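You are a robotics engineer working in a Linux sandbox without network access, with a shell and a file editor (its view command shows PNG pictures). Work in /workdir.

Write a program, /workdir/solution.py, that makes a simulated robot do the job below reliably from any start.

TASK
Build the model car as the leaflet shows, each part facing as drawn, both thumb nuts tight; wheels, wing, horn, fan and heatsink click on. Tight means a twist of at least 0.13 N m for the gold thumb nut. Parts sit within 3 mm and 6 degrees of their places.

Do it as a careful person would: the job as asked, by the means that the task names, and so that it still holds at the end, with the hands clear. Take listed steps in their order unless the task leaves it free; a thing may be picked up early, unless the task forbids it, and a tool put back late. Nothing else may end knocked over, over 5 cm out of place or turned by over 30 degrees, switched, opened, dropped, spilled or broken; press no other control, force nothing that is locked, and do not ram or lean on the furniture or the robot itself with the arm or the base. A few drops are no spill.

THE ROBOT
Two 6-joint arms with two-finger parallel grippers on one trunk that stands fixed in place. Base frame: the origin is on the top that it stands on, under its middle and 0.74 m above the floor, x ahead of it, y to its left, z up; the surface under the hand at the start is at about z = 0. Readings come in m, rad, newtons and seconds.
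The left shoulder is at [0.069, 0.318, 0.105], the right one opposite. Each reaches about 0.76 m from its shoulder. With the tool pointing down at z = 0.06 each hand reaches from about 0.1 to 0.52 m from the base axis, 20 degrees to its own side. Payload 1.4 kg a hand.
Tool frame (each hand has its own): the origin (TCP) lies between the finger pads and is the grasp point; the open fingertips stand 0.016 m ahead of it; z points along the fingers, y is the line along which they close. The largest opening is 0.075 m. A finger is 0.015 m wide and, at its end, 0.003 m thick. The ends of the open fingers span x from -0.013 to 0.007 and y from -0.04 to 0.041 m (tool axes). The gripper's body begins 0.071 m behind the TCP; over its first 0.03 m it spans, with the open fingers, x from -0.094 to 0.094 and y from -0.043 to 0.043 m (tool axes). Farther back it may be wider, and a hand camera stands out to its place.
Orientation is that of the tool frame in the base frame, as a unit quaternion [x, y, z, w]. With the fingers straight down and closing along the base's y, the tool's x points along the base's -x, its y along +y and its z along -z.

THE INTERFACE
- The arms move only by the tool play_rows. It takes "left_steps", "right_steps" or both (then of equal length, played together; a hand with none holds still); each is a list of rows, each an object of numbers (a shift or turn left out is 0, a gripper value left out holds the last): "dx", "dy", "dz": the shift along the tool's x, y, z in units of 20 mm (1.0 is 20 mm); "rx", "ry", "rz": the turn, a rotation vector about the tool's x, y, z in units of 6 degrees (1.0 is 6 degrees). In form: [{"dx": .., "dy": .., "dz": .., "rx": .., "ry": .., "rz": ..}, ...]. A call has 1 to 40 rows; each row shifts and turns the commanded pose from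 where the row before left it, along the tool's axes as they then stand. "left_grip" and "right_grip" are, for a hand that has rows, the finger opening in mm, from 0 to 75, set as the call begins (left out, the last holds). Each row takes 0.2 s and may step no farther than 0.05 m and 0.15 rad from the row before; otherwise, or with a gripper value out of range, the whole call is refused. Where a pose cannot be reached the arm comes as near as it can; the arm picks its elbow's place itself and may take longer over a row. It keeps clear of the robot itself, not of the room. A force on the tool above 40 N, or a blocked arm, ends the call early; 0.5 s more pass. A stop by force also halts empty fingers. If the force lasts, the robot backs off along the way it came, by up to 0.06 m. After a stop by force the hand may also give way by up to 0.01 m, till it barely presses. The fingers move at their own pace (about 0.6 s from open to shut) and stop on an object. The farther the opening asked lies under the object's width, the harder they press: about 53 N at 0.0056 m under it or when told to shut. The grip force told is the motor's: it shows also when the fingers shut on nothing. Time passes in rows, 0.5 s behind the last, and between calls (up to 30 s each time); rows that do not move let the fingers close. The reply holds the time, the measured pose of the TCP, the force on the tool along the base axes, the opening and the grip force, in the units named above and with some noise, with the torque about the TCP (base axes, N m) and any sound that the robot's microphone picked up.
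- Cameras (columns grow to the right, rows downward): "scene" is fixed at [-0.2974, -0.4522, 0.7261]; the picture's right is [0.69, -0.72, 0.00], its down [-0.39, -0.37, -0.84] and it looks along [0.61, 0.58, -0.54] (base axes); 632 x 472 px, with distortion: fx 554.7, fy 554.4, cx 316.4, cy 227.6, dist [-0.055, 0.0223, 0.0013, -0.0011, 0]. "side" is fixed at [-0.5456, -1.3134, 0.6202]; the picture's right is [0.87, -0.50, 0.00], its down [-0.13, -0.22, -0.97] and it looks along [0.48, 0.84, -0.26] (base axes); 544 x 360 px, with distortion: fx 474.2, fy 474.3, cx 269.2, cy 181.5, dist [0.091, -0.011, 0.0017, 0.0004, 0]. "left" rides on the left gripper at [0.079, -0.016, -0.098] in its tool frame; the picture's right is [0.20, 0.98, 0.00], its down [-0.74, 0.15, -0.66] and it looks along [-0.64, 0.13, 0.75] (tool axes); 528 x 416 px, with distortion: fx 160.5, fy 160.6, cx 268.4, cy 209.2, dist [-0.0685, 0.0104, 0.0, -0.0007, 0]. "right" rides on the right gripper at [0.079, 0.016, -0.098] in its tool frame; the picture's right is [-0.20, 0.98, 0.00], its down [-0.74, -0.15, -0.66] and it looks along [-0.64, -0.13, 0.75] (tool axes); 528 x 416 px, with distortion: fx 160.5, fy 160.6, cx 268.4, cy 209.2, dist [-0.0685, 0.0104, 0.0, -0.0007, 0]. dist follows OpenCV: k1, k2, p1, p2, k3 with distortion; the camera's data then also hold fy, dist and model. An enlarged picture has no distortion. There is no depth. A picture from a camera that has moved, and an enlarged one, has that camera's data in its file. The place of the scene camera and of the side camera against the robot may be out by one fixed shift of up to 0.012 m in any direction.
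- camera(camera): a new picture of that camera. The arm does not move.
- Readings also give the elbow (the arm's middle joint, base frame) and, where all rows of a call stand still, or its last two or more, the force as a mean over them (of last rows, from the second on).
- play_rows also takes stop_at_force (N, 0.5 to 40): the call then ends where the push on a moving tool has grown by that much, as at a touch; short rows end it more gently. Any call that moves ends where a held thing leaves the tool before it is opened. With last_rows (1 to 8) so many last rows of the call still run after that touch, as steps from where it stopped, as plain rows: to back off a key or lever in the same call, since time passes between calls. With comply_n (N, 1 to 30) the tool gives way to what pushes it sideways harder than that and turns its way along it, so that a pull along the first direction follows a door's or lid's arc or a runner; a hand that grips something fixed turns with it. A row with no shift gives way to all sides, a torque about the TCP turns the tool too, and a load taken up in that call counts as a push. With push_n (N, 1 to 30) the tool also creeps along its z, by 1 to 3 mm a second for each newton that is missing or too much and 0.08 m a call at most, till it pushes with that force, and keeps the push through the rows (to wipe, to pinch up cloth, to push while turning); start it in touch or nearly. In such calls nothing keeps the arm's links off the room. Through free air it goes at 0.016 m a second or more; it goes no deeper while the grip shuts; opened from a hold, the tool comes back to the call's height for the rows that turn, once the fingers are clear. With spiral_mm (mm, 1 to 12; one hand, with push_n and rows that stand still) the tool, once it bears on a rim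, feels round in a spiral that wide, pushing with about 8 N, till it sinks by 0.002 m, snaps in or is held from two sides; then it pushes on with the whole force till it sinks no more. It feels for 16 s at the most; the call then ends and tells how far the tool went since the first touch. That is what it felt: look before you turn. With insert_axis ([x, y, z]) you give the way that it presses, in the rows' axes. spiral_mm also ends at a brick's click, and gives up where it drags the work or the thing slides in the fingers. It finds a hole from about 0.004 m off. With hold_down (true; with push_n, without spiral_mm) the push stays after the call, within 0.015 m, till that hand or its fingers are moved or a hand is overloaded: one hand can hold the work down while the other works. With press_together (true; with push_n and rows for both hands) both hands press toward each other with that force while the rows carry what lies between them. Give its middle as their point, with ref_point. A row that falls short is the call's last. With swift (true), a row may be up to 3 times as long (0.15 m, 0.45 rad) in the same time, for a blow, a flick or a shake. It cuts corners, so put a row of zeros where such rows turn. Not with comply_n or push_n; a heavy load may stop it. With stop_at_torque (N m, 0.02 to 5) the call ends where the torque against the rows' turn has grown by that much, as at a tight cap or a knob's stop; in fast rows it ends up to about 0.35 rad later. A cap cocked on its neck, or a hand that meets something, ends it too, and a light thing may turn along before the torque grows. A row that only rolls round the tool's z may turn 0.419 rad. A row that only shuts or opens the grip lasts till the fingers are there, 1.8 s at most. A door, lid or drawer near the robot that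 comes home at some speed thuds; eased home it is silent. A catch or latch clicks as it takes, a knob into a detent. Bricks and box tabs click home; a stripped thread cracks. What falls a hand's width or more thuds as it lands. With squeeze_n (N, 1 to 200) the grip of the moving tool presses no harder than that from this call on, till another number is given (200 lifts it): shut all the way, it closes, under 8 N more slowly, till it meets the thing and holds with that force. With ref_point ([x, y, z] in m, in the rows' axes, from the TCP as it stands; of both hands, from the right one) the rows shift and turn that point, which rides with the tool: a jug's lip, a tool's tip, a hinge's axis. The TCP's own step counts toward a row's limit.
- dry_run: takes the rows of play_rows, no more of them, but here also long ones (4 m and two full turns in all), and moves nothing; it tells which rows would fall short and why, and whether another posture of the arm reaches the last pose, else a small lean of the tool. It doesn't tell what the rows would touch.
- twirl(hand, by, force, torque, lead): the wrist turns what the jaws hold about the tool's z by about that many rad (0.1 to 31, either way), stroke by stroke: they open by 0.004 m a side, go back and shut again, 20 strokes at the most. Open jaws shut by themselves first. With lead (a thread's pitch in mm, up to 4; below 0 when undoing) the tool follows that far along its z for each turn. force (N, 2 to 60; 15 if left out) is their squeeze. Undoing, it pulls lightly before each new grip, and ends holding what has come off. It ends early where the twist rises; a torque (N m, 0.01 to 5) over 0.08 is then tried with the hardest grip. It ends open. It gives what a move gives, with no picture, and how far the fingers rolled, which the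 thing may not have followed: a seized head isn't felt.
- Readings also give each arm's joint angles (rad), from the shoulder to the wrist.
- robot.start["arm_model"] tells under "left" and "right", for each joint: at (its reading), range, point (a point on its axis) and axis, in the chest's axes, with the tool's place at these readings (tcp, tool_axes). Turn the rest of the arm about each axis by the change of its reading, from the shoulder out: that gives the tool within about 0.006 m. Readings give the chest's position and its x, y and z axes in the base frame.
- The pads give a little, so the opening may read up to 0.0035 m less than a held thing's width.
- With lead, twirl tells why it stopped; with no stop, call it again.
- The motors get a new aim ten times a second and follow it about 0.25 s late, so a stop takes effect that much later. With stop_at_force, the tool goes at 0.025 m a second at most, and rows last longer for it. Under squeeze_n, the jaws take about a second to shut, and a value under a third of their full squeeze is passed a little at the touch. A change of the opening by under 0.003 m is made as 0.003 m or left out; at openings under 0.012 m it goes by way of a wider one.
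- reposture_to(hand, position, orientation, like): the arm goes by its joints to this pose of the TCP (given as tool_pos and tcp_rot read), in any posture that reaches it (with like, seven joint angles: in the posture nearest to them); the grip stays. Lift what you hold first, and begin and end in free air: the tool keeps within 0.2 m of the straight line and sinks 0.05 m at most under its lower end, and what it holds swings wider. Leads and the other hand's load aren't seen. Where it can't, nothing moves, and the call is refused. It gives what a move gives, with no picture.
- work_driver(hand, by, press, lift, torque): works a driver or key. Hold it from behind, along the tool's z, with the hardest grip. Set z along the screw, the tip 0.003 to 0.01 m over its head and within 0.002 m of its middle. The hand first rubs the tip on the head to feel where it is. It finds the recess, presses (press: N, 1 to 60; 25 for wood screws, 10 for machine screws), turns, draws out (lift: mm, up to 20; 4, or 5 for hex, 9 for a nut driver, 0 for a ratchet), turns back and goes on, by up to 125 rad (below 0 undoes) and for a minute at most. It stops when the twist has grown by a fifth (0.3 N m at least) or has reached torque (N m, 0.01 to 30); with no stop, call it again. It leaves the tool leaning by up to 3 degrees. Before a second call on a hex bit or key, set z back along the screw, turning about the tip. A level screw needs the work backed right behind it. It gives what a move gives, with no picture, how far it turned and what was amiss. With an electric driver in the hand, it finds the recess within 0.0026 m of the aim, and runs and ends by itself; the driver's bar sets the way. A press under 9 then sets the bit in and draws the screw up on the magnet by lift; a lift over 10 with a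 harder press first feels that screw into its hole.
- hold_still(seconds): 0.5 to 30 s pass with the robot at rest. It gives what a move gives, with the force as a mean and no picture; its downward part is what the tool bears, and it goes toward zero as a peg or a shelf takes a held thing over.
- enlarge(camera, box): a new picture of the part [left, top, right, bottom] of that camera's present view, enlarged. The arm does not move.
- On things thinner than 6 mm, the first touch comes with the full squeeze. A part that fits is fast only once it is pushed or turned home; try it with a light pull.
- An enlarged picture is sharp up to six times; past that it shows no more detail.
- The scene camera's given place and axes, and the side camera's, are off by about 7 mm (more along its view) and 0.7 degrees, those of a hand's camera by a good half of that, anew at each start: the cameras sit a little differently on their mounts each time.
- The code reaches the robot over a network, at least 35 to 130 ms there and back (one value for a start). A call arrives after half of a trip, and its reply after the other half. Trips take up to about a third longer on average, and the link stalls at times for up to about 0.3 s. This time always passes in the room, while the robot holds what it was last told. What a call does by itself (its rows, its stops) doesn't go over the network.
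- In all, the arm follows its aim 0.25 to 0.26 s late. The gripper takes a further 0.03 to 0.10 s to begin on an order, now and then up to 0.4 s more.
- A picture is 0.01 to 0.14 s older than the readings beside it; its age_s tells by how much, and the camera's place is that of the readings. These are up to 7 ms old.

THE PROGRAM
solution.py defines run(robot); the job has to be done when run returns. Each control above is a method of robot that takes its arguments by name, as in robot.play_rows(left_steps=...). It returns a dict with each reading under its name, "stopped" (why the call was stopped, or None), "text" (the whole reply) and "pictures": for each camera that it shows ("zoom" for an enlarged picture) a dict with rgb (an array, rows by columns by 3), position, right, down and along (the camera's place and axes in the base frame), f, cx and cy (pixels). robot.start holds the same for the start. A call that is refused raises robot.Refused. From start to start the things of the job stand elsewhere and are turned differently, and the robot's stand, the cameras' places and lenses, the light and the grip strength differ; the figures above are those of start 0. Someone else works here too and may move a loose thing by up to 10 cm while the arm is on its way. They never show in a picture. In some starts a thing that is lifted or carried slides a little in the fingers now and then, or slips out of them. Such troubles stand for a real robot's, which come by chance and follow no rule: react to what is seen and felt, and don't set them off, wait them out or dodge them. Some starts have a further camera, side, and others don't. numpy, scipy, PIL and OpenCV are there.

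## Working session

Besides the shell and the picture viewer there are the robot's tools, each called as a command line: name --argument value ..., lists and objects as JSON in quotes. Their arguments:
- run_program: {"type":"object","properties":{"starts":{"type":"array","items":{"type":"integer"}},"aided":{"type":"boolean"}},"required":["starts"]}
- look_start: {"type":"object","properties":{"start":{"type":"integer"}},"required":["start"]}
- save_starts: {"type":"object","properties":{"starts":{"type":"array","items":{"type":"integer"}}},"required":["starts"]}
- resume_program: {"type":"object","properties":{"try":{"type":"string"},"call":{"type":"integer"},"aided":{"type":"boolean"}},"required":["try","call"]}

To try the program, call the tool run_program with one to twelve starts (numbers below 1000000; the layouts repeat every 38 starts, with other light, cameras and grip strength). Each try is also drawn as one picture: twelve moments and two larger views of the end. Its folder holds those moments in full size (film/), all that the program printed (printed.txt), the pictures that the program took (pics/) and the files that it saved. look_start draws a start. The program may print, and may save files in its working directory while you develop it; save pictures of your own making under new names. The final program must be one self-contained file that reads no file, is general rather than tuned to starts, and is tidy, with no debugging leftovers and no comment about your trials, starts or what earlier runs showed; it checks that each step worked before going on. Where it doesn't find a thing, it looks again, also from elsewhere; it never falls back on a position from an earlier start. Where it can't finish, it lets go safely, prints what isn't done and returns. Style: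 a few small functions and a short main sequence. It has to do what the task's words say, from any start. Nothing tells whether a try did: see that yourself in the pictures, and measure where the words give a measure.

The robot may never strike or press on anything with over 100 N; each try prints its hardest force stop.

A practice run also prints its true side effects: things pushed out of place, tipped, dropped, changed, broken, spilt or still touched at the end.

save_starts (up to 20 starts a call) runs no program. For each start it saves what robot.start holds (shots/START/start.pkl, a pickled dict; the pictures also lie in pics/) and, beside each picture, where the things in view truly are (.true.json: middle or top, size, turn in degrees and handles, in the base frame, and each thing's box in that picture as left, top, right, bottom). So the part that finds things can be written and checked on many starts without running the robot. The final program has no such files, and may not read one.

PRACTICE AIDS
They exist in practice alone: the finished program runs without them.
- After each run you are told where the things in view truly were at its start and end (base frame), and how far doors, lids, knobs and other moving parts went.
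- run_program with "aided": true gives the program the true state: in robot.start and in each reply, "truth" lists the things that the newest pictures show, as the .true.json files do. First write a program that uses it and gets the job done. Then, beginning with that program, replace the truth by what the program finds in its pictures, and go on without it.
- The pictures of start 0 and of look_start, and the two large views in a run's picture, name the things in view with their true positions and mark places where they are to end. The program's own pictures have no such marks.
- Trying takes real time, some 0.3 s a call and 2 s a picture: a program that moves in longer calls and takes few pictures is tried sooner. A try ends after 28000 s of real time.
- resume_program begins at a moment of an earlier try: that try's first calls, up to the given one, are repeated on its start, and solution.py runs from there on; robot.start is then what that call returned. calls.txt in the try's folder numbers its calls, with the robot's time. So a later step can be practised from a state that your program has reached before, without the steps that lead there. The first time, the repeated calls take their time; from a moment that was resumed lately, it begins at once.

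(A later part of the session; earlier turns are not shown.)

```bash
cd /workdir; wc -l dev/src/*; cat dev/src/90_handle*
```

```text
   216 dev/src/10_geometry.py
    32 dev/src/20_kinematics.py
   160 dev/src/30_models.py
   175 dev/src/40_vision.py
    23 dev/src/45_dev.py
   307 dev/src/50_arm.py
   205 dev/src/60_cell.py
   140 dev/src/70_survey.py
   236 dev/src/80_plan.py
   678 dev/src/90_handle.py
  2172 total
# ---------------------------------------------------------------- taking and placing

CLICKING = 7, 13, 17, 21, 25, 29, 33, 36  # N
TIGHT = 0.22  # N m at the wrist: the 0.13 asked for, and the joint's own friction
Touch = namedtuple("Touch", "cost arm spot tip posture")


def look_in_rack(cell, arm, part):
    """A thin rod shows too little of its distance, so its rack is found first."""
    picture = arm.picture(part.slot[:3, 3] + 0.6 * part.body.middle, 80)
    others = [entry for entry in cell.view(arm) if entry[0] is not ROD_RACK]
    cell.rod_rack, _, share = fit(picture, ROD_RACK, cell.rod_rack, spread(3, 3, 1, 0.3, 0.3, 0.6), others, (4, 2, 1))
    log("  rack", share, carry(cell.rod_rack, [part.slot[:3, 3]])[0] - part.slot[:3, 3])  #DEV
    return picture, [cell.rod_rack @ part.slot @ turn("x", lean) for lean in rad([0, 3])], spread(0.4, 0.4, 0.2, 2, 2, 0.1)


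def look_at(cell, arm, part):
    """Finds a part anew in a close picture. Tells whether it did."""
    if outside(part.middle[None], CHASSIS.low, CHASSIS.high)[0] < 50:
        cell.sight(arm, arm.picture(part.middle * (0.6, 0.9, 1), 130))
    if part.racked and part.thin:
        picture, guesses, doubt = look_in_rack(cell, arm, part)
    else:
        picture, doubt = arm.picture(part.middle, part.frame), spread(3, 3, 2, 0.4, 0.4, 3)
        guesses = [part.pose] + [pose for _, pose in search(picture, part.body, [part.pose], 10, cell.view(arm, part))]
    others = cell.view(arm, part)
    bare_bench(picture, others)
    fits = [fit(picture, part.body, guess, doubt, others, (3, 2, 1)) for guess in guesses]
    found = [(merit(picture, part, pose, share, others) * (1 - 0.015 * gap(pose, part.pose)[0]), pose) for pose, _, share in fits]
    if not part.racked:
        found.append(recognise(picture, part, part.middle, 10, others, -0.03))
    match, pose = max(found, key=lambda entry: entry[0])
    log("  look", part.name, np.array([f[0] for f in found]), step_of(inv(part.pose) @ pose) * DEG, "at", step_of(pose) * DEG); show("look " + part.name, picture, part.body, pose, others)  #DEV
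    shown = showing(picture, part, part.pose, others)[2]
    if match > 0.2 * min(1, 0.4 + shown) and shown > 0.15:
        part.pose = min(pose @ part.folds, key=lambda folded: gap(folded, part.pose)[1])
        return True
    if shown > 0.5 and not part.racked:
        part.lose(part.middle)
        raise Trouble(f"the {part.name} is not where it was")
    return False


def overlap(part, grasp):
    """How deep in a part the fingertips' pads lie."""
    return -clearance([(part.body, inv(grasp))], np.array([(3, 0, 11), (1, 0, 5)]), 0).min()


def look_in_hand(cell, arm, doubt, picture=None):
    """Finds how the hand holds its load; if that isn't as it was, the load may have slid between the fingers.
    Gives the share of its edges that were found."""
    part, into_part = arm.load, adjoint(arm.grasp)
    picture = picture or arm.picture(carry(arm.tool @ inv(arm.grasp), [part.body.middle])[0], part.frame)
    tool, others = picture.pose @ inv(arm.mount), cell.view(arm, part)

    def trial(slip, doubt):
        return fit(picture, part.body, tool @ slip @ inv(arm.grasp), into_part @ doubt @ into_part.T, others, (4, 2, 1))[::2]

    pose, share = trial(HERE, doubt)
    for needed, reaches, angles, askew in (0.6, (-4, 0, 4), (-10, 0, 10), 0.5), (0.33, (-9, 0, 9), (-40, -22, 0, 22, 40), 4):
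        if share < needed:
            slips = [shift(x, 0, z) @ turn("y", rad(angle)) for x in reaches for z in (*reaches, 2 * reaches[2]) for angle in angles]
            slid = max((trial(slip, spread(3, 0.3, 3, askew, 6, askew)) for slip in slips), key=lambda result: result[1])
            log("  slid?", share, slid[1], step_of(inv(tool) @ slid[0] @ arm.grasp) * DEG)  #DEV
            if slid[1] > max(0.45, share + 0.15) and overlap(part, inv(slid[0]) @ tool) > -6:
                bare_bench(picture, others)
                log("  merits", merit(picture, part, *slid, others), merit(picture, part, pose, share, others))  #DEV
                pose, share = slid if merit(picture, part, *slid, others) > 1.4 * merit(picture, part, pose, share, others) else (pose, share)
    if arm.felt:
        ray = (pose - picture.pose)[:3, 3]
        pose = shift(*arm.felt * unit(ray) - ray) @ pose
    log("  in hand", share, step_of(inv(tool) @ pose @ arm.grasp) * DEG); show("hand " + part.name, picture, part.body, pose, others)  #DEV
    if share > 0.3:
        arm.grasp = inv(pose) @ tool
    return share


def reach_round(cell, part, hold):
    """Puts the open fingers round a part, with two looks at it on the way. Tells whether it was seen."""
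    arm, part.pose, tool = hold.arm, hold.pose, hold.pose @ hold.grasp
    out = UP if hold.steep else -tool[:3, 2]
    backs = shift(*np.outer(out @ tool[:3, :3], np.arange(0, 34, 3)))

    def room(scene, opening):
        return arm.room(arm.joints(part.pose @ hold.grasp @ backs, -0.02), scene, opening).min(1)

    def look():
        seen = look_at(cell, arm, part)
        if max(gap(part.pose, hold.pose)) > 14 or not room(cell.scene(arm, part)[1:], opening).min() > -0.5:
            log("  moved", np.array(gap(part.pose, hold.pose)), room(cell.scene(arm, part)[1:], opening).min())  #DEV
            raise Trouble(f"the {part.name} doesn't lie as it seemed to")
        return seen

    opening = max(np.minimum(hold.width + np.array([24, 18, 13, 8]), 75), key=lambda wide: min(4, room(cell.scene(arm, part)[1:], wide).min()))
    clear = np.min([room([(part.body, part.pose)], max(0, hold.width + more)) for more in (-12, -4, 4)], 0) > 4
    near = hold.grasp @ backs[np.argmax(clear) if clear.any() else -1]
    cell.approach(arm, tool @ backs[-1], out, opening)
    seen = look()
    arm.ease(part.pose @ near)
    seen |= look()
    arm.settle(part.pose @ near, 1.2, 4, out)
    arm.ease(part.pose @ hold.grasp)
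    return seen


def check_hold(cell, arm, hold):
    """Makes sure that the load is in the hand about as planned; one taken askew may have turned any way."""
    part, pose = arm.load, arm.tool @ inv(arm.grasp)
    if hold.skew and pose[2, 3] < 10:
        middle = carry(pose, [part.body.middle])[0]
        picture, others = arm.picture(middle, part.frame + 8), cell.view(arm, part)
        bare_bench(picture, others)
        match, found = recognise(picture, part, middle, 14, others)
        log("  askew", match, step_of(inv(pose) @ found) * DEG if match else "", hold.skew * 57.3); show("askew", picture, part.body if match else None, found, others)  #DEV
        arm.grasp = inv(found) @ arm.tool if match > 0.2 else arm.grasp
    if 0 < look_in_hand(cell, arm, spread(1.5, 0.5, 1.5, 0.7, 2, 0.7)) < 0.2:
        arm.shunned.append(hold.pose @ hold.grasp)
        raise Trouble(f"the {part.name} sits badly in the fingers")


def pick(cell, part, hold):
    """Takes a part off the bench. The closing fingers square it up and bring it to their middle."""
    arm, seen = hold.arm, reach_round(cell, part, hold)
    opening = arm.opening
    arm.grip(0)
    log("  gripped", arm.width, "of", hold.width, "opening", opening, (arm.tool - part.pose @ hold.grasp)[:3, 3])  #DEV
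    if not (part.widths.min() if hold.skew else hold.width) - 4 < arm.width < hold.width + 2:
        arm.grip(opening)
        arm.shunned.append(hold.pose @ hold.grasp)
        if not (seen and part.racked):
            part.lose(part.middle)
        raise Trouble(f"the fingers missed the {part.name}")
    arm.grasp = hold.grasp @ motion(step_of(inv(part.pose @ hold.grasp) @ arm.tool) * (1, 0, 1, 0, 1, 0))
    arm.load, arm.held, part.placed, start = part, arm.width, False, arm.tool
    arm.felt = gap(inv(arm.grasp), arm.mount)[0] if part.thin else None
    for offset in hold.way[1:-1]:
        arm.ease(shift(*offset) @ start)
    if hold.skew or len(hold.way) > 2:
        check_hold(cell, arm, hold)
    arm.slide(shift(*hold.way[-1]) @ start)
    check_hold(cell, arm, hold)


def creep(arm, direction, force, **options):
    """Creeps along a direction of the world till the tool pushes with that force."""
    ahead = links(arm.line(shift(*direction) @ arm.tool, 10)[-1])[3]
    axis = unit((inv(arm.command) @ (ahead - links(arm.posture)[3]))[:3, 3])
    before = arm.tool  #DEV
    arm.play([solve(arm.command)] * 3, push_n=force, insert_axis=list(axis), **options)
    log("  crept", force, options, "moved", (arm.tool - before)[:3, 3], "F", arm.reply[arm.name + "_contact_force"])  #DEV


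def press(arm, point, direction, forces):
    """Presses with one force after the other, till something snaps in or the hand slips away; then eases off."""
    start = arm.tool
    for force in forces:
        ran, moved = arm.bear(point, force * direction), (arm.tool - start)[:3, 3]
        log("  bore", force, "moved", moved, gap(arm.tool, start)[1], "F", arm.reply[arm.name + "_contact_force"])  #DEV
        if arm.snapped or not ran or moved @ direction > 6 + 0.25 * force or norm(np.cross(moved, direction)) > 3 + 0.2 * force:
            break
    while force > 8:
        force = max(4, force - 12)
        arm.bear(point, force * direction)


def measure(cell, arm, target):
    """Looks at the load and the car in one picture; tells how the load lies off a pose."""
    if gap(arm.command, arm.reading)[0] > 3 or norm(arm.reply[arm.name + "_contact_force"]) > 7:
        arm.restate(arm.reading)
    picture = arm.picture(target[:3, 3] + target[:3, 2] * arm.load.entry, 70)
    cell.sight(arm, picture)
    look_in_hand(cell, arm, spread(0.7, 0.3, 0.7, 0.5, 1, 0.5), picture)
    return step_of(inv(target) @ arm.tool @ inv(arm.grasp))


def look_from_aside(cell, arm, part):
    """Takes the camera to where it sees a part from another side."""
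    point = np.r_[part.middle[:2], carry(part.pose, part.body.corners)[:, 2].max() + 1]

    def bearing(q):
        return unit((arm.frames(q)[3] @ arm.mount)[:3, 3] - point)

    before = bearing(arm.q)
    cell.withdraw(arm, UP)
    views = [q for q, seen in cell.viewpoints(arm, point[None], (110, 190), 0) if seen[0]]
    for q in sorted(views, key=lambda q: 10 * max(0.6, bearing(q) @ before) + norm(q - arm.q))[:3]:
        with suppress(Trouble):
            return cell.travel(arm, q)


def match_views(part, views, pose, doubt):
    """Fits a part to several pictures. Gives how well it then matches them all, its pose, and the share of its edges found."""
    for picture, others in views:
        pose, told, _ = fit(picture, part.body, pose, doubt, others, (3, 2, 1))
        doubt = inv(inv(doubt) + told)
    shares = [fit(picture, part.body, pose, JITTER, others, (1,))[2] for picture, others in views]
    return sum(share * (0.05 + likeness(picture, part, pose, others)) for share, (picture, others) in zip(shares, views)), pose, max(shares)


def inspect(cell, arm, part, height):
    """Finds how a part that has been let go lies off its seat; from a second side too, unless it is down to that height."""
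    views, seat = [], min(part.seat @ part.folds, key=lambda folded: gap(folded, part.pose)[1])
    trials = [(guess, spread(0.7, 0.7, 3, 2, 2, 2), 1) for guess in (part.pose, seat, seat @ shift(z=part.entry / 2))]
    trials += [(seat, spread(0.7, 0.7, 0.7, 1, 1, 1.5), 1.1)] * (part.fastening != "thread")
    for again in False, True:
        if again:
            look_from_aside(cell, arm, part)
        picture = arm.picture(part.middle, 70)
        cell.sight(arm, picture)
        views.insert(0, (picture, cell.view(arm, part)))
        bare_bench(*views[0])
        results = [(benefit, *match_views(part, views, guess, doubt)) for guess, doubt, benefit in trials]
        _, _, pose, share = max(results, key=lambda result: result[0] * result[1])
        off = step_of(inv(seat) @ pose)
        log("  INSPECT", part.name, np.array([f[1] for f in results]), share, off * DEG); show("seated " + part.name, picture, part.body, pose, views[0][1])  #DEV
        if share > 0.25 and norm(off[:2]) < 2.5 and off[2] < height and norm(off[3:5]) < rad(10 if part.fastening else 4):
            break
    if share < 0.25:
        part.lose(part.middle)
        raise Trouble(f"the {part.name} is not on its seat")
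    part.pose = pose
    return off


def bring(cell, arm, target, rise):
    cell.withdraw(arm, (0, 0, 1))
    cell.approach(arm, shift(*rise) @ target @ arm.grasp, unit(rise))


def let_go(arm, opening):
    part, arm.load = arm.load, None
    part.pose = arm.tool @ inv(arm.grasp)
    arm.grip(opening)
    arm.restate(arm.reading)


def set_down(cell, hold):
    """Puts the load on the bench."""
    arm, rise = hold.arm, hold.way[-1] - hold.way[-2]
    target = shift(*hold.way[-2]) @ (hold.pose @ hold.grasp @ inv(arm.grasp) if hold.skew else hold.pose)
    bring(cell, arm, target, rise)
    arm.slide(shift(z=4) @ target @ arm.grasp)
    creep(arm, -UP, 3)
    let_go(arm, arm.width + 12)
    cell.back_off(arm)


def line_up(cell, arm, target):
    """Brings the load by sight to just short of where it meets the car."""
    for height, within in (arm.load.entry + 6, 1.5), (arm.load.entry + 2, 0.5):
        measure(cell, arm, target)
        arm.slide(target @ shift(z=height) @ arm.grasp, 5)
        arm.settle(target @ shift(z=height) @ arm.grasp, within, free=target[:3, 2])


def feel_depth(cell, arm, target):
    """A picture tells well in which direction the load lies, but not how far off. So it is set on the brim of its seat,
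    where its height is known."""
    part = arm.load
    for side in 4, -4:
        brim = shift(*side * unit(arm.tool[:3, 1] * (1, 1, 0))) @ target
        line_up(cell, arm, brim)
        arm.slide(brim @ shift(z=part.entry - 5) @ arm.grasp, 2)
        press(arm, brim[:3, 3], -UP, [3])
        off = measure(cell, arm, target)
        ray = (arm.tool @ inv(arm.grasp) - arm.tool @ arm.mount)[:3, 3]
        further = (part.entry - off[2]) / min(-0.1, unit(ray)[2])
        log("  felt", off[:3], "further", further, "ray", unit(ray))  #DEV
        arm.restate(arm.reading)
        arm.slide(shift(z=part.entry + 7 - off[2]) @ arm.tool, 4)
        if -6 < part.entry - off[2] < 4.5:
            arm.felt = norm(ray) + further if unit(ray)[2] < -0.35 else arm.felt
            return


def engage(cell, arm, seat):
    """Lines the load up over its seat and lowers it till it has entered. Tries by sight differ along the line of sight."""
    part, up = arm.load, seat[:3, 2]
    for attempt in range(max(3, part.sighted)):
        if attempt >= part.sighted:
            feel_depth(cell, arm, seat)
        aside = unit(np.cross(up, np.cross(up, (seat - arm.tool @ arm.mount)[:3, 3])))
        target = shift(*aside * (0, 1.7, -1.7, 3.4, -3.4)[attempt] * (attempt < part.sighted)) @ seat
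        line_up(cell, arm, target)
< truncated lines 296-370 >
...f tipping:
        left.holding = touch(cell, counterholds(cell, spot)).q
        for force in 4, 10, 20:
            left.bear(fingertip(left), -force * UP)
    try:
        arm = touch(cell, touches(cell, [right] if tipping else cell.arms, [spot]))
        arm.slide(shift(*-5 * up) @ arm.tool, 3)
        press(arm, fingertip(arm), -up, CLICKING if part.fastening else (5, 10))
        lift_off(cell, arm, up)
    finally:
        if tipping:
            left.bear(fingertip(left), -8 * UP)
            lift_off(cell, left, UP)
            left.holding = left.q
            with suppress(Trouble):
                cell.travel(right, HOME)
            left.holding, cell.busy = None, left
    return arm.snapped


def pinch_pose(cell, part):
    """The arm and the pose for a pinch: the outer finger slants so that its tip, not its blade, meets the wheel."""
    out, choices = part.seat[0, 2], []
    grids = np.meshgrid(rad(np.arange(-90, 91, 3)), rad([90, -90]), rad([13, 10, 7, 4, 1]), [-2.5, 0, 2.5])
    leans, flips, slants, asides = (np.ravel(grid) for grid in grids)
    tools = (shift(out * 47, part.seat[1, 3], AXLE) @ turn("x", leans) @ shift(z=3.8) @ turn("y", np.pi + out * slants)
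             @ shift(-24.5 * out) @ turn("z", flips) @ shift(asides - 3, 0, -16))
    for arm in cell.arms:
        postures = arm.joints(tools @ shift(z=[[-2], [-12], [-24]]))
        fine = ~np.isnan(postures).any((0, 2))
        rooms = arm.room(postures[:, fine], cell.scene(arm), 56).min((0, 2))
        costs = tools[fine, 2, 2] + 4 / np.maximum(rooms, 0.01) + strain(postures[0, fine]) + np.abs(asides[fine]) / 4 + 60 * (slants[fine] - rad(10)) ** 2
        choices += [(cost + (arm is not cell.busy), arm, tool) for cost, tool in zip(costs, tools[fine]) if cost < 20]
    if not choices:
        raise Trouble("the hands can't get round the wheel")
    _, arm, tool = min(choices, key=lambda choice: choice[0])
    log("  pinch", arm.name, len(choices), _, tool[:3, 2], np.degrees(arm.joints(tool)))  #DEV
    return arm, tool


def pinch(cell, part):
    """Squeezes a wheel home between one finger on its hub and the other behind the axle's mount. Tells whether it clicked."""
    cell.withdraw(cell.busy, part.seat[:3, 2])
    arm, tool = pinch_pose(cell, part)
    cell.approach(arm, tool @ shift(z=-24), -tool[:3, 2], 56)
    for height in 24, 10:
        cell.sight(arm, arm.picture(part.seat[:3, 3], 120))
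        arm.slide(tool @ shift(z=-height), 6)
        arm.settle(tool @ shift(z=-height), 0.8, 4, tool[:3, 2])
    arm.slide(tool @ shift(z=1.5), 3)
    arm.settle(tool, 0.8, 2, (0, 0, 0))
    log("  at", (arm.tool - tool)[:3, 3]); show("pinch", arm.picture(part.seat[:3, 3], 70))  #DEV
    arm.grip(0)
    log("  pinched", arm.width, (arm.tool - tool)[:3, 3], arm.reply[arm.name + "_grasp_force"]); show("pinch", arm.picture(part.seat[:3, 3], 70))  #DEV
    arm.grip(56)
    arm.slide(tool @ shift(z=-24))
    cell.withdraw(arm, -tool[:3, 2])
    return arm.snapped


def ring(cell, arm, part, height):
    """Postures that turn the hand clockwise round a nut that far over its seat, as far as the wrist goes."""
    postures = arm.joints(part.seat @ turn("z", -rad(np.arange(0, 720, 6))) @ shift(z=height + 19) @ turn("y", np.pi) @ shift(-1))
    fine = np.abs(postures[:, 5]) < rad(108)
    fine[fine] = arm.room(postures[fine], cell.scene(arm, part)[2:], 30).min(1) > 0
    run = max(np.split(np.arange(len(fine)), np.flatnonzero(np.diff(fine)) + 1), key=lambda run: fine[run].sum())
    return postures[run[fine[run]]]


def wind_back(arm, postures):
    nearest = np.abs(postures[:, 5] - arm.q[5]).argmin()
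    arm.slide(arm.frames(postures[nearest])[3])
    arm.play(postures[nearest::-1])


def screw(cell, part):
    """Runs a nut down with light strokes, then turns it with a firm grip till the wrist bears well over the twist asked for."""
    height = (inv(part.seat) @ part.pose)[2, 3]
    arm = max(cell.arms, key=lambda arm: min(len(ring(cell, arm, part, level)) for level in (0, height)) + 7 * (arm is cell.busy))

    def arc(height):
        postures = ring(cell, arm, part, height)
        if len(postures) < 8:
            raise Trouble("there is no room to turn the thumb nut")
        return postures

    cell.withdraw(cell.busy, UP)
    cell.approach(arm, arm.frames(arc(height)[0])[3], UP, 31)
    for stroke in range(22):
        postures = arc(height)
        wind_back(arm, postures)
        arm.settle(arm.frames(postures[0])[3], 0.7, 3)
        height, twists = inspect(cell, arm, part, 15)[2], []
        firm = height < 0.45 or stroke > 12
        postures = arc(height - (0.3 if height < 5 else 3))
        arm.grip(0, squeeze_n=50 if firm else 20)
        for chunk in postures[1:, None] if firm else [postures[1:]]:
            ran = arm.play(chunk)
            twists.append(-np.dot(arm.reply[arm.name + "_ft_torque"], arm.reading[:3, 2]))
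            if not ran or sum(twists[-4:]) / 4 > TIGHT or norm((arm.tool - part.seat)[:2, 3]) > 5:
                break
        log("  stroke", stroke, firm, np.array(twists), arm.width)  #DEV
        arm.restate(arm.reading)
        arm.grip(31, squeeze_n=200)
        tight = firm and sum(twists[-4:]) / 4 > TIGHT
        if tight:
            break
    lift_off(cell, arm, UP)
    return tight


def mount(cell, hold):
    """Puts the load on its seat, and clicks it in if that can be done without letting go. Behind the stand the push
    slants toward it, lest the car tips."""
    arm, part, target = hold.arm, hold.arm.load, hold.pose
    bring(cell, arm, target, hold.way[-1])
    checkpoint(cell, "over " + part.name)  #DEV
    engage(cell, arm, target)
    if part.fastening == "click" and not arm.snapped:
        overhang = max(0, STAND_END - target[1, 3])
        press(arm, target[:3, 3], unit(np.array([0, overhang / 150, -1])), CLICKING[:4] if overhang else CLICKING)
    let_go(arm, arm.width + 7)
    part.placed, part.fast = True, arm.snapped
    cell.withdraw(arm, -arm.tool[:3, 2])
    checkpoint(cell, "placed " + part.name)  #DEV


def secure(cell, part):
    """Checks a part that has been put on its seat; presses, pinches or screws it home if it isn't yet."""
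    height = part.entry if part.fastening else 6 if part.thin else 2.3
    off = np.zeros(6) if part.fast else inspect(cell, cell.busy, part, height)
    astray, tilt = norm(off[:2]), np.degrees(norm(off[3:5]))
    if astray > 3.5 or off[2] > part.entry + 1.5 or tilt > 14:
        part.placed = False
        raise Trouble(f"the {part.name} has missed its seat")
    if part.fast or (not part.fastening and off[2] < height and tilt < 4.5):
        part.fitted, part.pose = True, min(part.seat @ part.folds, key=lambda folded: gap(folded, part.pose)[1])
        cell.withdraw(cell.busy, part.seat[:3, 2])
        log("FITTED", part.name)  #DEV
    else:
        part.fast = dict(thread=screw, pinch=pinch).get(part.fastening, poke)(cell, part)


def adapted(cell, hold):
    """The end of a move as it suits the way in which the load really sits in the fingers."""
    arm, part, tool = hold.arm, hold.arm.load, hold.pose @ hold.grasp
    if np.less(gap(arm.grasp, hold.grasp), (5, 7)).all():
        return hold
    tools = hold.pose @ part.folds @ arm.grasp
    costs = hand_costs(arm, cell.scene(arm), tools, arm.width + 3, hold.way) + gap(tools, tool)[1] / 20
    log("  adapted", np.array(gap(arm.grasp, hold.grasp)), costs.min(), costs.argmin(), overlap(part, arm.grasp))  #DEV
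    if np.isinf(costs.min()) or overlap(part, arm.grasp) < -0.5:
        raise Trouble(f"the {part.name} has slid too far in the fingers")
    return hold._replace(pose=hold.pose @ part.folds[costs.argmin()])


def move(cell, part, aside):
    """Carries a part to its seat or to a better place; if that fails twice, back to where it lay."""
    start, end = sound_plan(cell, part, aside)
    pick(cell, part, start)
    for hold in end, end, start:
        try:
            return mount(cell, adapted(cell, hold)) if hold.seated else set_down(cell, hold)
        except Trouble as trouble:
            if not hold.arm.load or hold is start:
                raise
            log("TROUBLE", trouble); checkpoint(cell, "trouble")  #DEV
            print(trouble)
            hold.arm.shunned.append(hold.pose @ hold.grasp)


def drag(cell, part, push, arm, tool):
    """Presses lightly on a part with shut fingers and draws it along the bench."""
    cell.approach(arm, shift(z=20) @ tool, UP, 0)
    before = part.middle
    look_at(cell, arm, part)
    if norm(part.middle - before) > 12:
        raise Trouble(f"the {part.name} has been moved")
    tool, force = shift(*part.middle - before) @ tool, 2 * unit(push) - 5 * UP
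    arm.slide(shift(z=2) @ tool, 5)
    arm.settle(shift(z=2) @ tool, 1, 4)
    arm.slide(shift(z=-7) @ arm.tool, 2)
    arm.bear(fingertip(arm), -5 * UP)
    log("  pressed", (arm.tool - tool)[:3, 3]); show("drag", arm.picture(part.middle, 60))  #DEV
    arm.play([arm.loaded(q, (3.5, 0, 16), force) for q in arm.line(shift(*push) @ arm.tool, 4)])
    log("  dragged", (arm.tool - tool)[:3, 3], push); show("drag", arm.picture(part.middle + push, 60))  #DEV
    part.pose = shift(*(arm.tool - tool)[:2, 3]) @ part.pose
    arm.bear(fingertip(arm), -2 * UP)
    lift_off(cell, arm, UP)


def rake(cell, part, push, start, end):
    """Pushes a part along the bench with the strap, and puts the strap back."""
    arm, target = start.arm, end.pose
    cell.make_way(arm)
    pick(cell, cell.strap, start)
    try:
        bring(cell, arm, shift(*end.way[-2]) @ target, end.way[-1] - end.way[-2])
        before = part.middle
        look_at(cell, arm, part)
        log("  rake look", part.middle - before)  #DEV
        if norm(part.middle - before) > 15:
            raise Trouble(f"the {part.name} has been moved")
        if outside(before[None], CHASSIS.low, CHASSIS.high)[0] > 20:
            target = shift(*part.middle - before) @ target
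        for k, offset in enumerate([*end.way[-2::-1], *end.way[1:]]):
            arm.slide(shift(*offset) @ target @ arm.grasp, 6)
            if k < 2:
                arm.settle(shift(*offset) @ target @ arm.grasp, 1.5, 3, (0, 0, 0))
            if k < 3: log("  rake", k, step_of(inv(shift(*offset) @ target) @ arm.tool @ inv(arm.grasp)) * DEG); show("rake", arm.picture(part.middle, 110), cell.strap.body, arm.tool @ inv(arm.grasp), cell.view(arm, cell.strap))  #DEV
        part.pose = shift(*push) @ part.pose
    finally:
        if arm.load:
            set_down(cell, start)


def clear_round(cell, part):
    """Moves the nearest loose part away from one that can't be got at."""
    loose = [other for other in cell.parts if other is not part and other.slot is None and other.pose is not None and not other.placed]
    for far, number in sorted((norm(carry(other.pose, other.skin) - part.middle, axis=1).min(), k) for k, other in enumerate(loose)):
        if far < 180 and grasp_cost(cell, loose[number]) < HARD + 6:
            return move(cell, loose[number], True)
    raise Impasse(f"the hands can't get at the {part.name}")


def dislodge(cell, part, aside):
    """Shifts a part that is hard to get at: by a grasp askew, with the strap or, if it has a plain top, under a fingertip."""
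    part.find_grasps(SKEWS if len(part.folds) < 5 else [0], 3)
    try:
        cost, shoves, part.stuck = grasp_cost(cell, part), [], True
        if cost > HARD + 6 and part.pose[2, 3] == 0:
            shoves += [] if part.fastening else [(drag, *plan_drag(cell, part))]
            shoves += [] if cell.strap.placed else [(rake, *plan_stroke(cell, part))]
        shove, effort, *details = min(shoves, key=lambda entry: entry[1], default=(None, np.inf))
        log("  dislodge", part.name, cost, effort)  #DEV
        if effort < 3 * cost:
            shove(cell, part, *details)
            part.lose(part.middle)
        elif np.isfinite(cost):
            move(cell, part, aside)
        else:
            clear_round(cell, part)
    finally:
        part.find_grasps([0], 12)


def recover(cell):
    """Lowers what the hand still holds till it rests on something, lets go, and draws back."""
    arm, part = cell.busy, cell.busy.load
    if part:
        with suppress(Trouble):
            tools = shift(z=-np.arange(0, 400, 3)) @ arm.tool
            rooms = arm.room(arm.joints(tools, -0.02), cell.scene(arm), arm.width, arm.cargo()).min(1)
            arm.slide(tools[np.argmin(rooms > 3)])
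            creep(arm, -UP, 3)
    with suppress(Trouble):
        if arm.load:
            let_go(arm, arm.width + 12)
        elif 3 < arm.width and arm.opening < arm.width - 2:
            arm.grip(arm.width + 9, squeeze_n=200)
        cell.back_off(arm)
    if part and part.pose is not None and not part.racked:
        part.lose(part.middle)


def persist(cell, part, aside):
    """Takes the steps that a part needs, one after the other, till it is seen or heard to be fitted; or, ahead of its
    turn, till it lies within easy reach."""
    patience = 12 if aside else 20
    while patience > 0 and not part.fitted:
        try:
            patience -= 1
            if part.pose is None:
                survey(cell, [part], part.lost_at)
            if part.placed:
                secure(cell, part)
            elif not part.racked and hemmed_in(cell, part):
                checkpoint(cell, "hard " + part.name)  #DEV
                dislodge(cell, part, aside)
            elif aside:
                part.stuck = False
                return
            else:
                move(cell, part, aside)
        except (Trouble, ValueError, IndexError) as trouble:
            log("TROUBLE", trouble, "" if isinstance(trouble, Trouble) else "CRASH " + __import__("traceback").format_exc()); checkpoint(cell, "trouble")  #DEV
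            print(trouble)
            patience -= 11 * isinstance(trouble, Impasse)
            recover(cell)


def install(cell, part):
    """Fits a part. Before the car is begun, and before the strap goes onto it, moves aside what would be hard to get at later."""
    if part in (cell.parts[0], cell.strap):
        for later in cell.parts:
            if later.slot is None and not later.fitted and (later.pose is not None or part is cell.strap):
                persist(cell, later, True)
    for arm in cell.arms:
        arm.allow_for_play()
        arm.snapped = False
    persist(cell, part, False)
    checkpoint(cell, "done " + part.name)  #DEV
    return part.fitted


def run(robot):
    cell = Cell(robot)
    try:
        get_bearings(cell)
        survey(cell, cell.parts)
        checkpoint(cell, "survey")  #DEV
        for part in cell.parts:
            if not install(cell, part):
                break
    except Trouble as trouble:
        print(trouble)
    for arm in cell.arms:
        cell.make_way(arm)
    missing = [part.name for part in cell.parts if not part.fitted]
    print("Not fitted: " + ", ".join(missing) if missing else "The car is built.")
```

```bash
cd /workdir; sed -n 294,372p dev/src/90_handle.py; cat dev/src/80_plan.py
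```

```text
                creep(arm, -up, 5, spiral_mm=3)
            off = measure(cell, arm, target)
            log("  pushed", off * DEG)  #DEV
            if arm.snapped or (off[2] < part.caught and norm(off[:2]) < (2.6 if arm.felt else 4)):
                return
            if norm(off[:2]) > 4:
                break
        arm.restate(arm.reading)
        arm.slide(shift(*up * (part.entry + 8 - off[2])) @ arm.tool)
    raise Trouble(f"the {part.name} doesn't enter its seat")


def touches(cell, arms, spots):
    """The ways to bring shut fingertips onto these spots, each a pose with z pointing out of a surface; the best first."""
    (tips, tilts), choices = fingertips(range(0, 80, 15), range(0, 360, 30)), []
    for arm, spot in itertools.product(arms, spots):
        postures = arm.joints(spot @ shift(z=[[4], [10], [20]]) @ tips)
        fine = ~np.isnan(postures).any((0, 2))
        rooms = arm.room(postures[:, fine], cell.scene(arm), 0)
        rooms[..., HAND_BALLS[:, 2].clip(0).nonzero()[0]] += 6
        for room, q, tilt, tip in zip(rooms.min((0, 2)), postures[0, fine], tilts[fine], tips[fine]):
            choices += [Touch(4 * tilt + 15 / room + strain(q) + (arm is not cell.busy), arm, spot, tip, q)] if room > 1.5 else []
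    return sorted(choices, key=lambda choice: choice.cost)


def touch(cell, choices):
    """Brings shut fingertips to just over a spot, in the first of these ways. Gives the arm."""
    if not choices:
        raise Trouble("the hands can't get at a place to press")
    _, arm, spot, tip, _ = choices[0]
    log("  touch", arm.name, spot[:3, 3], np.degrees(np.arccos(-tip[2, 2])), choices[0].cost)  #DEV
    cell.approach(arm, spot @ shift(z=12) @ tip, spot[:3, 2], 0)
    cell.sight(arm, arm.picture(spot[:3, 3], 90))
    arm.slide(spot @ shift(z=6) @ tip, 4)
    arm.settle(spot @ shift(z=6) @ tip, 1, 4, spot[:3, 2])
    return arm


def counterholds(cell, spot):
    """The ways for the left hand to hold the front of the car down that leave the right one room to get at a spot."""
    (left, right), found = cell.arms, []
    choices = touches(cell, [left], [shift(-25, 80, DECK), shift(0, 140, DECK), shift(-28, 25, DECK + 28), shift(31, 14, DECK + 17)])
    others = touches(cell, [right], [spot])[:60]
    for choice in choices[:300] if others else ():
        rooms = right.room(np.array([other.posture for other in others]), list(zip(LIMBS, left.frames(choice.posture))), 0).min(1)
        if rooms.max() > 4:
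            found.append(choice._replace(cost=choice.cost + min(other.cost + 40 / room for other, room in zip(others, rooms) if room > 4)))
    return sorted(found, key=lambda choice: choice.cost)


def lift_off(cell, arm, up):
    arm.restate(arm.reading)
    arm.slide(shift(*15 * up) @ arm.tool)
    cell.withdraw(arm, up)


def fingertip(arm):
    return carry(arm.tool, [(3.5, 0, 16)])[0]


def poke(cell, part):
    """Presses a part home with a fingertip; behind the stand, the left hand keeps the car from tipping. Tells whether it clicked."""
    (left, right), up = cell.arms, part.seat[:3, 2]
    spot, tipping = part.seat @ shift(z=2.5 if part.name == "wing" else part.body.high[2]), part.seat[1, 3] < STAND_END and part.fastening
    cell.withdraw(cell.busy, up)
    if tipping:
        left.holding = touch(cell, counterholds(cell, spot)).q
        for force in 4, 10, 20:
            left.bear(fingertip(left), -force * UP)
    try:
        arm = touch(cell, touches(cell, [right] if tipping else cell.arms, [spot]))
        arm.slide(shift(*-5 * up) @ arm.tool, 3)
        press(arm, fingertip(arm), -up, CLICKING if part.fastening else (5, 10))
        lift_off(cell, arm, up)
    finally:
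        if tipping:
            left.bear(fingertip(left), -8 * UP)
            lift_off(cell, left, UP)
            left.holding = left.q
# ---------------------------------------------------------------- choosing grasps

HARD = 14  # the cost from which a grasp is too tight to rely on
SKEWS = 0, -15, 15, -30, 30, -45, 45, 90
ELBOW_ROOM = Body(rod(0, 0, 160, -50, 50, "skip"))  # kept free round a part that is stuck
Hold = namedtuple("Hold", "arm pose grasp width skew steep way seated")  # one end of a move


def strain(q):
    """The cost of postures near the ends of the joints' ranges."""
    return 5 * np.exp((0.04 - np.minimum(q - LOWEST, HIGHEST - q)) / 0.06).sum(-1)


def hand_costs(arm, scene, tools, openings, way, wanted=True, backs=(0,)):
    """What it costs the hand to follow a way (shifts) from each of these poses, and to draw back so far; infinite where it can't."""
    costs, openings = np.where(wanted, np.zeros(tools.shape[:-2]), np.inf), np.broadcast_to(openings, tools.shape[:-2])
    for offset, back in itertools.product(along(np.array(way, float), 12), backs):
        live = np.isfinite(costs)
        if not live.any():
            break
        q = arm.joints(shift(*offset) @ tools[live] @ shift(z=-back))
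        cost, fine = np.full(len(q), np.inf), ~np.isnan(q[:, 0])
        if fine.any():
            room = arm.room(q[fine], scene, openings[live][fine])
            room = (room - np.where(np.arange(room.shape[1]) < arm.balls[:, 4].nonzero()[0].size, 0, 2)).min(1)
            cost[fine] = np.where(room > 0.5, 6 / (np.abs(room) + 0.3) + strain(q[fine]), np.inf)
        costs[live] = np.maximum(costs[live], cost)
    for tool in arm.shunned:
        far, turned = gap(tools, tool)
        costs += 25 * np.exp(-(far / 20) ** 2 - (turned / 20) ** 2)
    return costs


class Stop:
    """A pose of a part, and what each grasp costs there. The open hand comes and goes along its fingers, or if need be from
    above; the part leaves or arrives by the best of some ways (shifts from that pose)."""

    def __init__(self, cell, arm, part, pose, ways, slack, wanted=True):
        self.arm, self.part, self.pose, self.ways = arm, part, pose, [np.array(way, float) for way in ways]
        scene, tools, openings = cell.scene(arm, part), pose @ part.folds[:, None] @ part.grasps, np.minimum(part.widths + slack, 75)
        empty = hand_costs(arm, scene, tools, openings, ways[0][:1], wanted, (0, 11, 22, 33) if slack else (0,))
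        self.steep = np.isinf(empty) & (pose is part.pose and not part.racked)
        empty = np.minimum(empty, 4 + hand_costs(arm, scene, tools, openings, [0 * UP, 33 * UP], self.steep))
        self.table = np.array([np.maximum(empty, hand_costs(arm, scene, tools, part.widths, way, np.isfinite(empty))) + norm(way[1, :2]) / 40
                               for way in self.ways])
        self.costs = self.table.min((0, 1)) + part.blind * (pose is part.seat and part.slot is None)

    def hold(self, number):
        part, (way, fold) = self.part, np.unravel_index(self.table[..., number].argmin(), self.table.shape[:2])
        return Hold(self.arm, self.pose @ part.folds[fold], part.grasps[number], part.widths[number], part.skews[number],
                    self.steep[fold, number], self.ways[way], self.pose is part.seat)


def along(way, spacing):
    return np.concatenate([way[:1]] + [np.linspace(a, b, 2 + int(norm(b - a) / spacing))[1:] for a, b in zip(way, way[1:])])


def ways_out(cell, part):
    """The ways by which a part can be taken off the bench: straight up, or else first sideways."""
    scene, skin, ways = cell.scene(cell.arms[0], part)[1:], carry(part.pose, part.skin), []
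    now = clearance(scene, skin, 0).min()

    def room(*leg):
        return clearance(scene, skin + along(np.array(leg), 5)[:, None], 0).min()

    if part.racked or room(0 * UP, 38 * UP) > min(4, now - 0.5):
        return [[0 * UP, 38 * UP]]
    for side in turn("z", rad(range(0, 360, 20)))[:, :3, 0]:
        for out in np.outer(range(10, 130, 10), side) + 2 * UP:
            if room(out - 10 * side, out) < min(2, now - 0.5):
                break
            if room(out, out + 38 * UP) > 6:
                ways.append([0 * UP, out, out + 38 * UP])
                break
    return sorted(ways, key=lambda way: norm(way[1]))[:9]


def cheapest(part, starts, ends):
    """The best of all moves between these stops: its cost, and its two ends."""
    moves = [(start.costs + end.costs + part.awkward, start, end) for start in starts for end in ends if start.arm is end.arm]
    moves = [(costs.min(), start.hold(costs.argmin()), end.hold(costs.argmin())) for costs, start, end in moves]
    return min(moves, key=lambda move: move[0], default=(np.inf,))


def departures(cell, part):
    if part.pose[2, 3] < 6 and part.pose[2, 2] > 0.95 and not part.racked:
        part.pose = shift(*part.pose[:2, 3]) @ turn("z", np.arctan2(part.pose[1, 0], part.pose[0, 0]))
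    ways = ways_out(cell, part)
    return [Stop(cell, arm, part, part.pose, ways, 8) for arm in cell.arms if ways]


def grasp_cost(cell, part):
    return min([(stop.costs + part.awkward).min() for stop in departures(cell, part)], default=np.inf)


def hemmed_in(cell, part):
    """Whether a part will be hard to get at, once the parts before it are on the car."""
    earlier = {other: other.pose for other in cell.parts[:cell.parts.index(part)]}
    for other in earlier:
        other.pose = other.seat
    cost = grasp_cost(cell, part)
    for other in earlier:
        other.pose = earlier[other]
    return cost > HARD


def discomfort(cell, scene, skin):
    """How badly a thing would lie for the hands: too far off, too near an arm's foot, hemmed in, or under the deck."""
    reach = min(norm(skin.mean(0)[:2] - arm.base[:2, 3]) for arm in cell.arms)
    room = clearance(scene, np.r_[skin, skin * (1, 1, 0) + DECK * UP], 0, 45.0).min()
    return max(0, reach - 430, 220 - reach) / 4 + 45 - room - clearance([(UNDER_DECK, HERE)], skin, 0, 1.0).min() / 2


def outlets(cell, part, *without):
    """Straight pushes along the bench after which a part lies better; the best first, each with how badly it still lies."""
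    scene, skin, found = cell.scene(cell.arms[0], part, *without)[1:], carry(part.pose, part.skin), []
    least, now = min(3, clearance(scene, skin, 0).min() - 0.5), discomfort(cell, scene, skin)
    for direction in turn("z", rad(np.arange(0, 360, 15)))[:, :3, 0]:
        best = now
        for push in np.outer(range(20, 141, 20), direction):
            if clearance(scene, np.r_[skin + push - 10 * direction, skin + push], 0).min() < least:
                break
            cost = discomfort(cell, scene, skin + push) + norm(push) / 20
            if cost < best - 3:
                best = cost
                found.append((cost, push))
    return sorted(found, key=lambda outlet: outlet[0])


def stances():
    """Ways to hold the strap for a push along x: lying with an edge ahead, or as a paddle with a face or its end ahead.
    Each has a cost, a slant against the push, the strap's pose, and the way by which it can be slipped in."""
    for slant, side, beyond in itertools.product(rad([0, -22, 22]), (1, -1), (8, 16, 35)):
        yield 8 * abs(slant) + 60 / beyond, slant, shift(0, side * (69 - beyond), 4), (0, side, 0)
    for rise, lean, flip in itertools.product(rad([45, 60, 75, 90, 115, 140, 165, 180]), rad([0, -12, 12, -28, 28, -50, 50]), (0, np.pi)):
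        pose = turn("x", lean) @ turn("y", -rise) @ turn("z", -np.pi / 2) @ turn("y", flip) @ shift(0, 60.5, -2)
        if rise < 2.5 or not lean:
            yield 7 + 4 * abs(rise - 1.7) + 4 * abs(lean), 0, shift(z=5.5 + 6 * np.sin(rise)) @ pose, (-1, 0, 0)


def stroke(scene, skin, strap, push, slant, stance, out):
    """The strap's last pose in a stroke against a thing, and its way back from there; None if it would hit something else."""
    frame, blade = shift(*skin.mean(0)[:2]) @ turn("z", np.arctan2(push[1], push[0]) + slant), carry(stance, strap.skin)
    behind = carry(inv(frame), skin)[:, 0].min() - blade[blade[:, 2] < skin[:, 2].max() + 3, 0].max() - 5.5
    blade, end = carry(frame @ shift(behind), blade), push + 5 * unit(push)
    for entry in np.outer([0, 40, 80, 120], frame[:3, :3] @ out):
        way = np.array([end, 0 * end, entry, entry + 45 * UP])
        if clearance(scene, blade + along(way[:3], 8)[:, None], 0, 3.0).min() < 2:
            return None
        if clearance(scene, blade + along(way[2:], 8)[:, None], 0, 3.0).min() > 2:
            return shift(*end) @ frame @ shift(behind) @ stance, way - end


def plan_stroke(cell, part):
    """The best stroke of the strap against a part: its cost, the push, and the strap's move from where it lies."""
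    strap, scene, skin = cell.strap, cell.scene(cell.arms[0], part, cell.strap)[1:], carry(part.pose, part.skin)
    starts, best = departures(cell, strap), (np.inf,)
    for (cost, push), (clumsy, *stance) in sorted(itertools.product(outlets(cell, part, strap), stances()), key=lambda pair: pair[0][0] + pair[1][0]):
        if cost + clumsy + 8 > best[0]:
            break
        if found := stroke(scene, skin, strap, push, *stance):
            ends = [Stop(cell, start.arm, strap, found[0], found[1:], 0, np.isfinite(start.costs)) for start in starts]
            effort, *move = cheapest(strap, starts, ends)
            best = min(best, (cost + clumsy + effort, push, *move), key=lambda entry: entry[0])
    if np.isfinite(best[0]): log("  stroke", part.name, best[2].arm.name, best[0], "push", best[1], "entry", best[3].way[2] - best[3].way[1], "grasp", best[2].grasp[:3, 3], "axis", best[3].pose[:3, 1], "hand", (best[3].pose @ best[3].grasp)[:3, 2])  #DEV
    return best


def fingertips(tilts, spins=(0,)):
    """Poses of the shut hand with the lowest corner of its fingertips at the origin; and how far each leans."""
    rolls, tilts, spins = (rad(np.ravel(grid)) for grid in np.meshgrid(np.arange(0, 360, 15), tilts, spins))
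    turns = turn("z", rolls) @ turn("y", np.pi + tilts) @ turn("z", spins)
    corners = np.array([3, 0, 16]) - np.array([4, 2.9, 0]) * np.sign(turns[:, 2, :3].round(3))
    distinct = (tilts > 0) | (spins == 0)
    return (turns @ shift(*-corners.T))[distinct], tilts[distinct]


def plan_drag(cell, part):
    """The best way to draw a part along under a fingertip: its cost, the push, the arm, and its first pose."""
    (tips, tilts), best = fingertips([0, 15, 30, 42, 54, 66], range(0, 360, 20)), (np.inf,)
    half, height = np.minimum(part.body.high, -part.body.low)[:2], 50 - cast([(part.body, HERE)], np.array([0, 2, 50]), -UP[None])[0][0]
    tools = shift(*part.pose[:2, 3], height + 2) @ tips
    for arm in cell.arms:
        scene = cell.scene(arm, part)
        live = np.isfinite(hand_costs(arm, scene, tools, 0, [(0, 0, 0), (0, 0, 20)]))
        for cost, push in outlets(cell, part):
            trail = -unit(push) * min(10, 1 / np.abs(unit(push) @ part.pose[:3, :2] / half).max() - 5)
            costs = cost + 12 * height / half.min() + 2 * tilts + hand_costs(arm, scene, shift(*trail) @ tools, 0, [push + 20 * UP, push, 0 * UP], live)
            best = min(best, (costs.min(), push, arm, shift(*trail) @ tools[costs.argmin()]), key=lambda entry: entry[0])
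            if cost + 3 + 12 * height / half.min() > best[0]:
                break
    if np.isfinite(best[0]): log("  drag", part.name, best[2].name, best[0], "push", best[1], "z", best[3][:3, 2])  #DEV
    return best


def plan(cell, part, aside):
    """The next move for a part: to its seat if its turn has come and that goes well with one grasp, or else to a better place."""
    starts = departures(cell, part)
    way = np.outer([part.drop, part.entry + 14], part.seat[:3, 2])
    ends = [Stop(cell, arm, part, part.seat, [way], 5, part.final) for arm in cell.arms]
    best = cheapest(part, starts, ends)
    ideal = min((end.costs + part.awkward).min() for end in ends)
    total, draw, taken = np.inf if aside else best[0], cell.random.normal, cell.scene(cell.arms[0], part)[1:]
    taken += [(ELBOW_ROOM, other.pose) for other in cell.parts if other.stuck and other is not part and not other.placed and other.pose is not None]
    log("  direct", part.name, best[0], "ideal", ideal, np.array([min((s.costs + part.awkward).min() for s in starts if s.arm is a) for a in cell.arms if starts]))  #DEV
    for attempt in range(600 * np.isfinite(ideal)):
        if total < ideal + 6 + attempt / 12 and (attempt == 0 or attempt > 25):
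            break
        spot = cell.mounts @ shift(draw(280, 90), draw(cell.random.choice([-480, -230, 0, 0, 0, 230, 480]), 90))
        pose = spot @ turn("z", cell.random.uniform(0, 2 * np.pi)) @ shift(*-part.body.middle[:2])
        if outside(spot[None, :3, 3], NEAR + 30, FAR - 50)[0] or clearance(taken, carry(pose, part.skin), 0, 30.0).min() < 30:
            continue
        stops = [Stop(cell, arm, part, pose, [[0 * UP, 30 * UP]], 14,
                      np.isfinite([stop.costs for stop in starts + ends if stop.arm is arm]).any(0)) for arm in cell.arms]
        move = cheapest(part, starts, stops)
        if move[0] / 2 + cheapest(part, stops, ends)[0] + 3 < total:
            total, best = move[0] / 2 + cheapest(part, stops, ends)[0] + 3, move
    if not np.isfinite(total):
        raise Impasse(f"no grasp takes the {part.name} to its seat")
    log("  plan", part.name, best[1].arm.name, "total", total, "seat" if best[2].seated else best[2].pose[:2, 3], "way", best[1].way[-1], "width", best[1].width, "tilt", np.degrees(np.arccos(-best[1].grasp[2, 2])), "skew", best[1].skew * 57.3, "cost", best[0])  #DEV
    return best[1:]


def sound_plan(cell, part, aside):
    """A move at both ends of which the robot's guard lets the hand be."""
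    for _ in range(6):
        start, end = plan(cell, part, aside)
        cell.make_way(start.arm)
        barred = [hold.pose @ hold.grasp for hold in (start, end) if not hold.arm.allows(hold.pose @ hold.grasp)]
        if not barred:
            return start, end
        log("  barred")  #DEV
        start.arm.shunned += barred
    raise Trouble(f"the hands can't get at the {part.name}")
```

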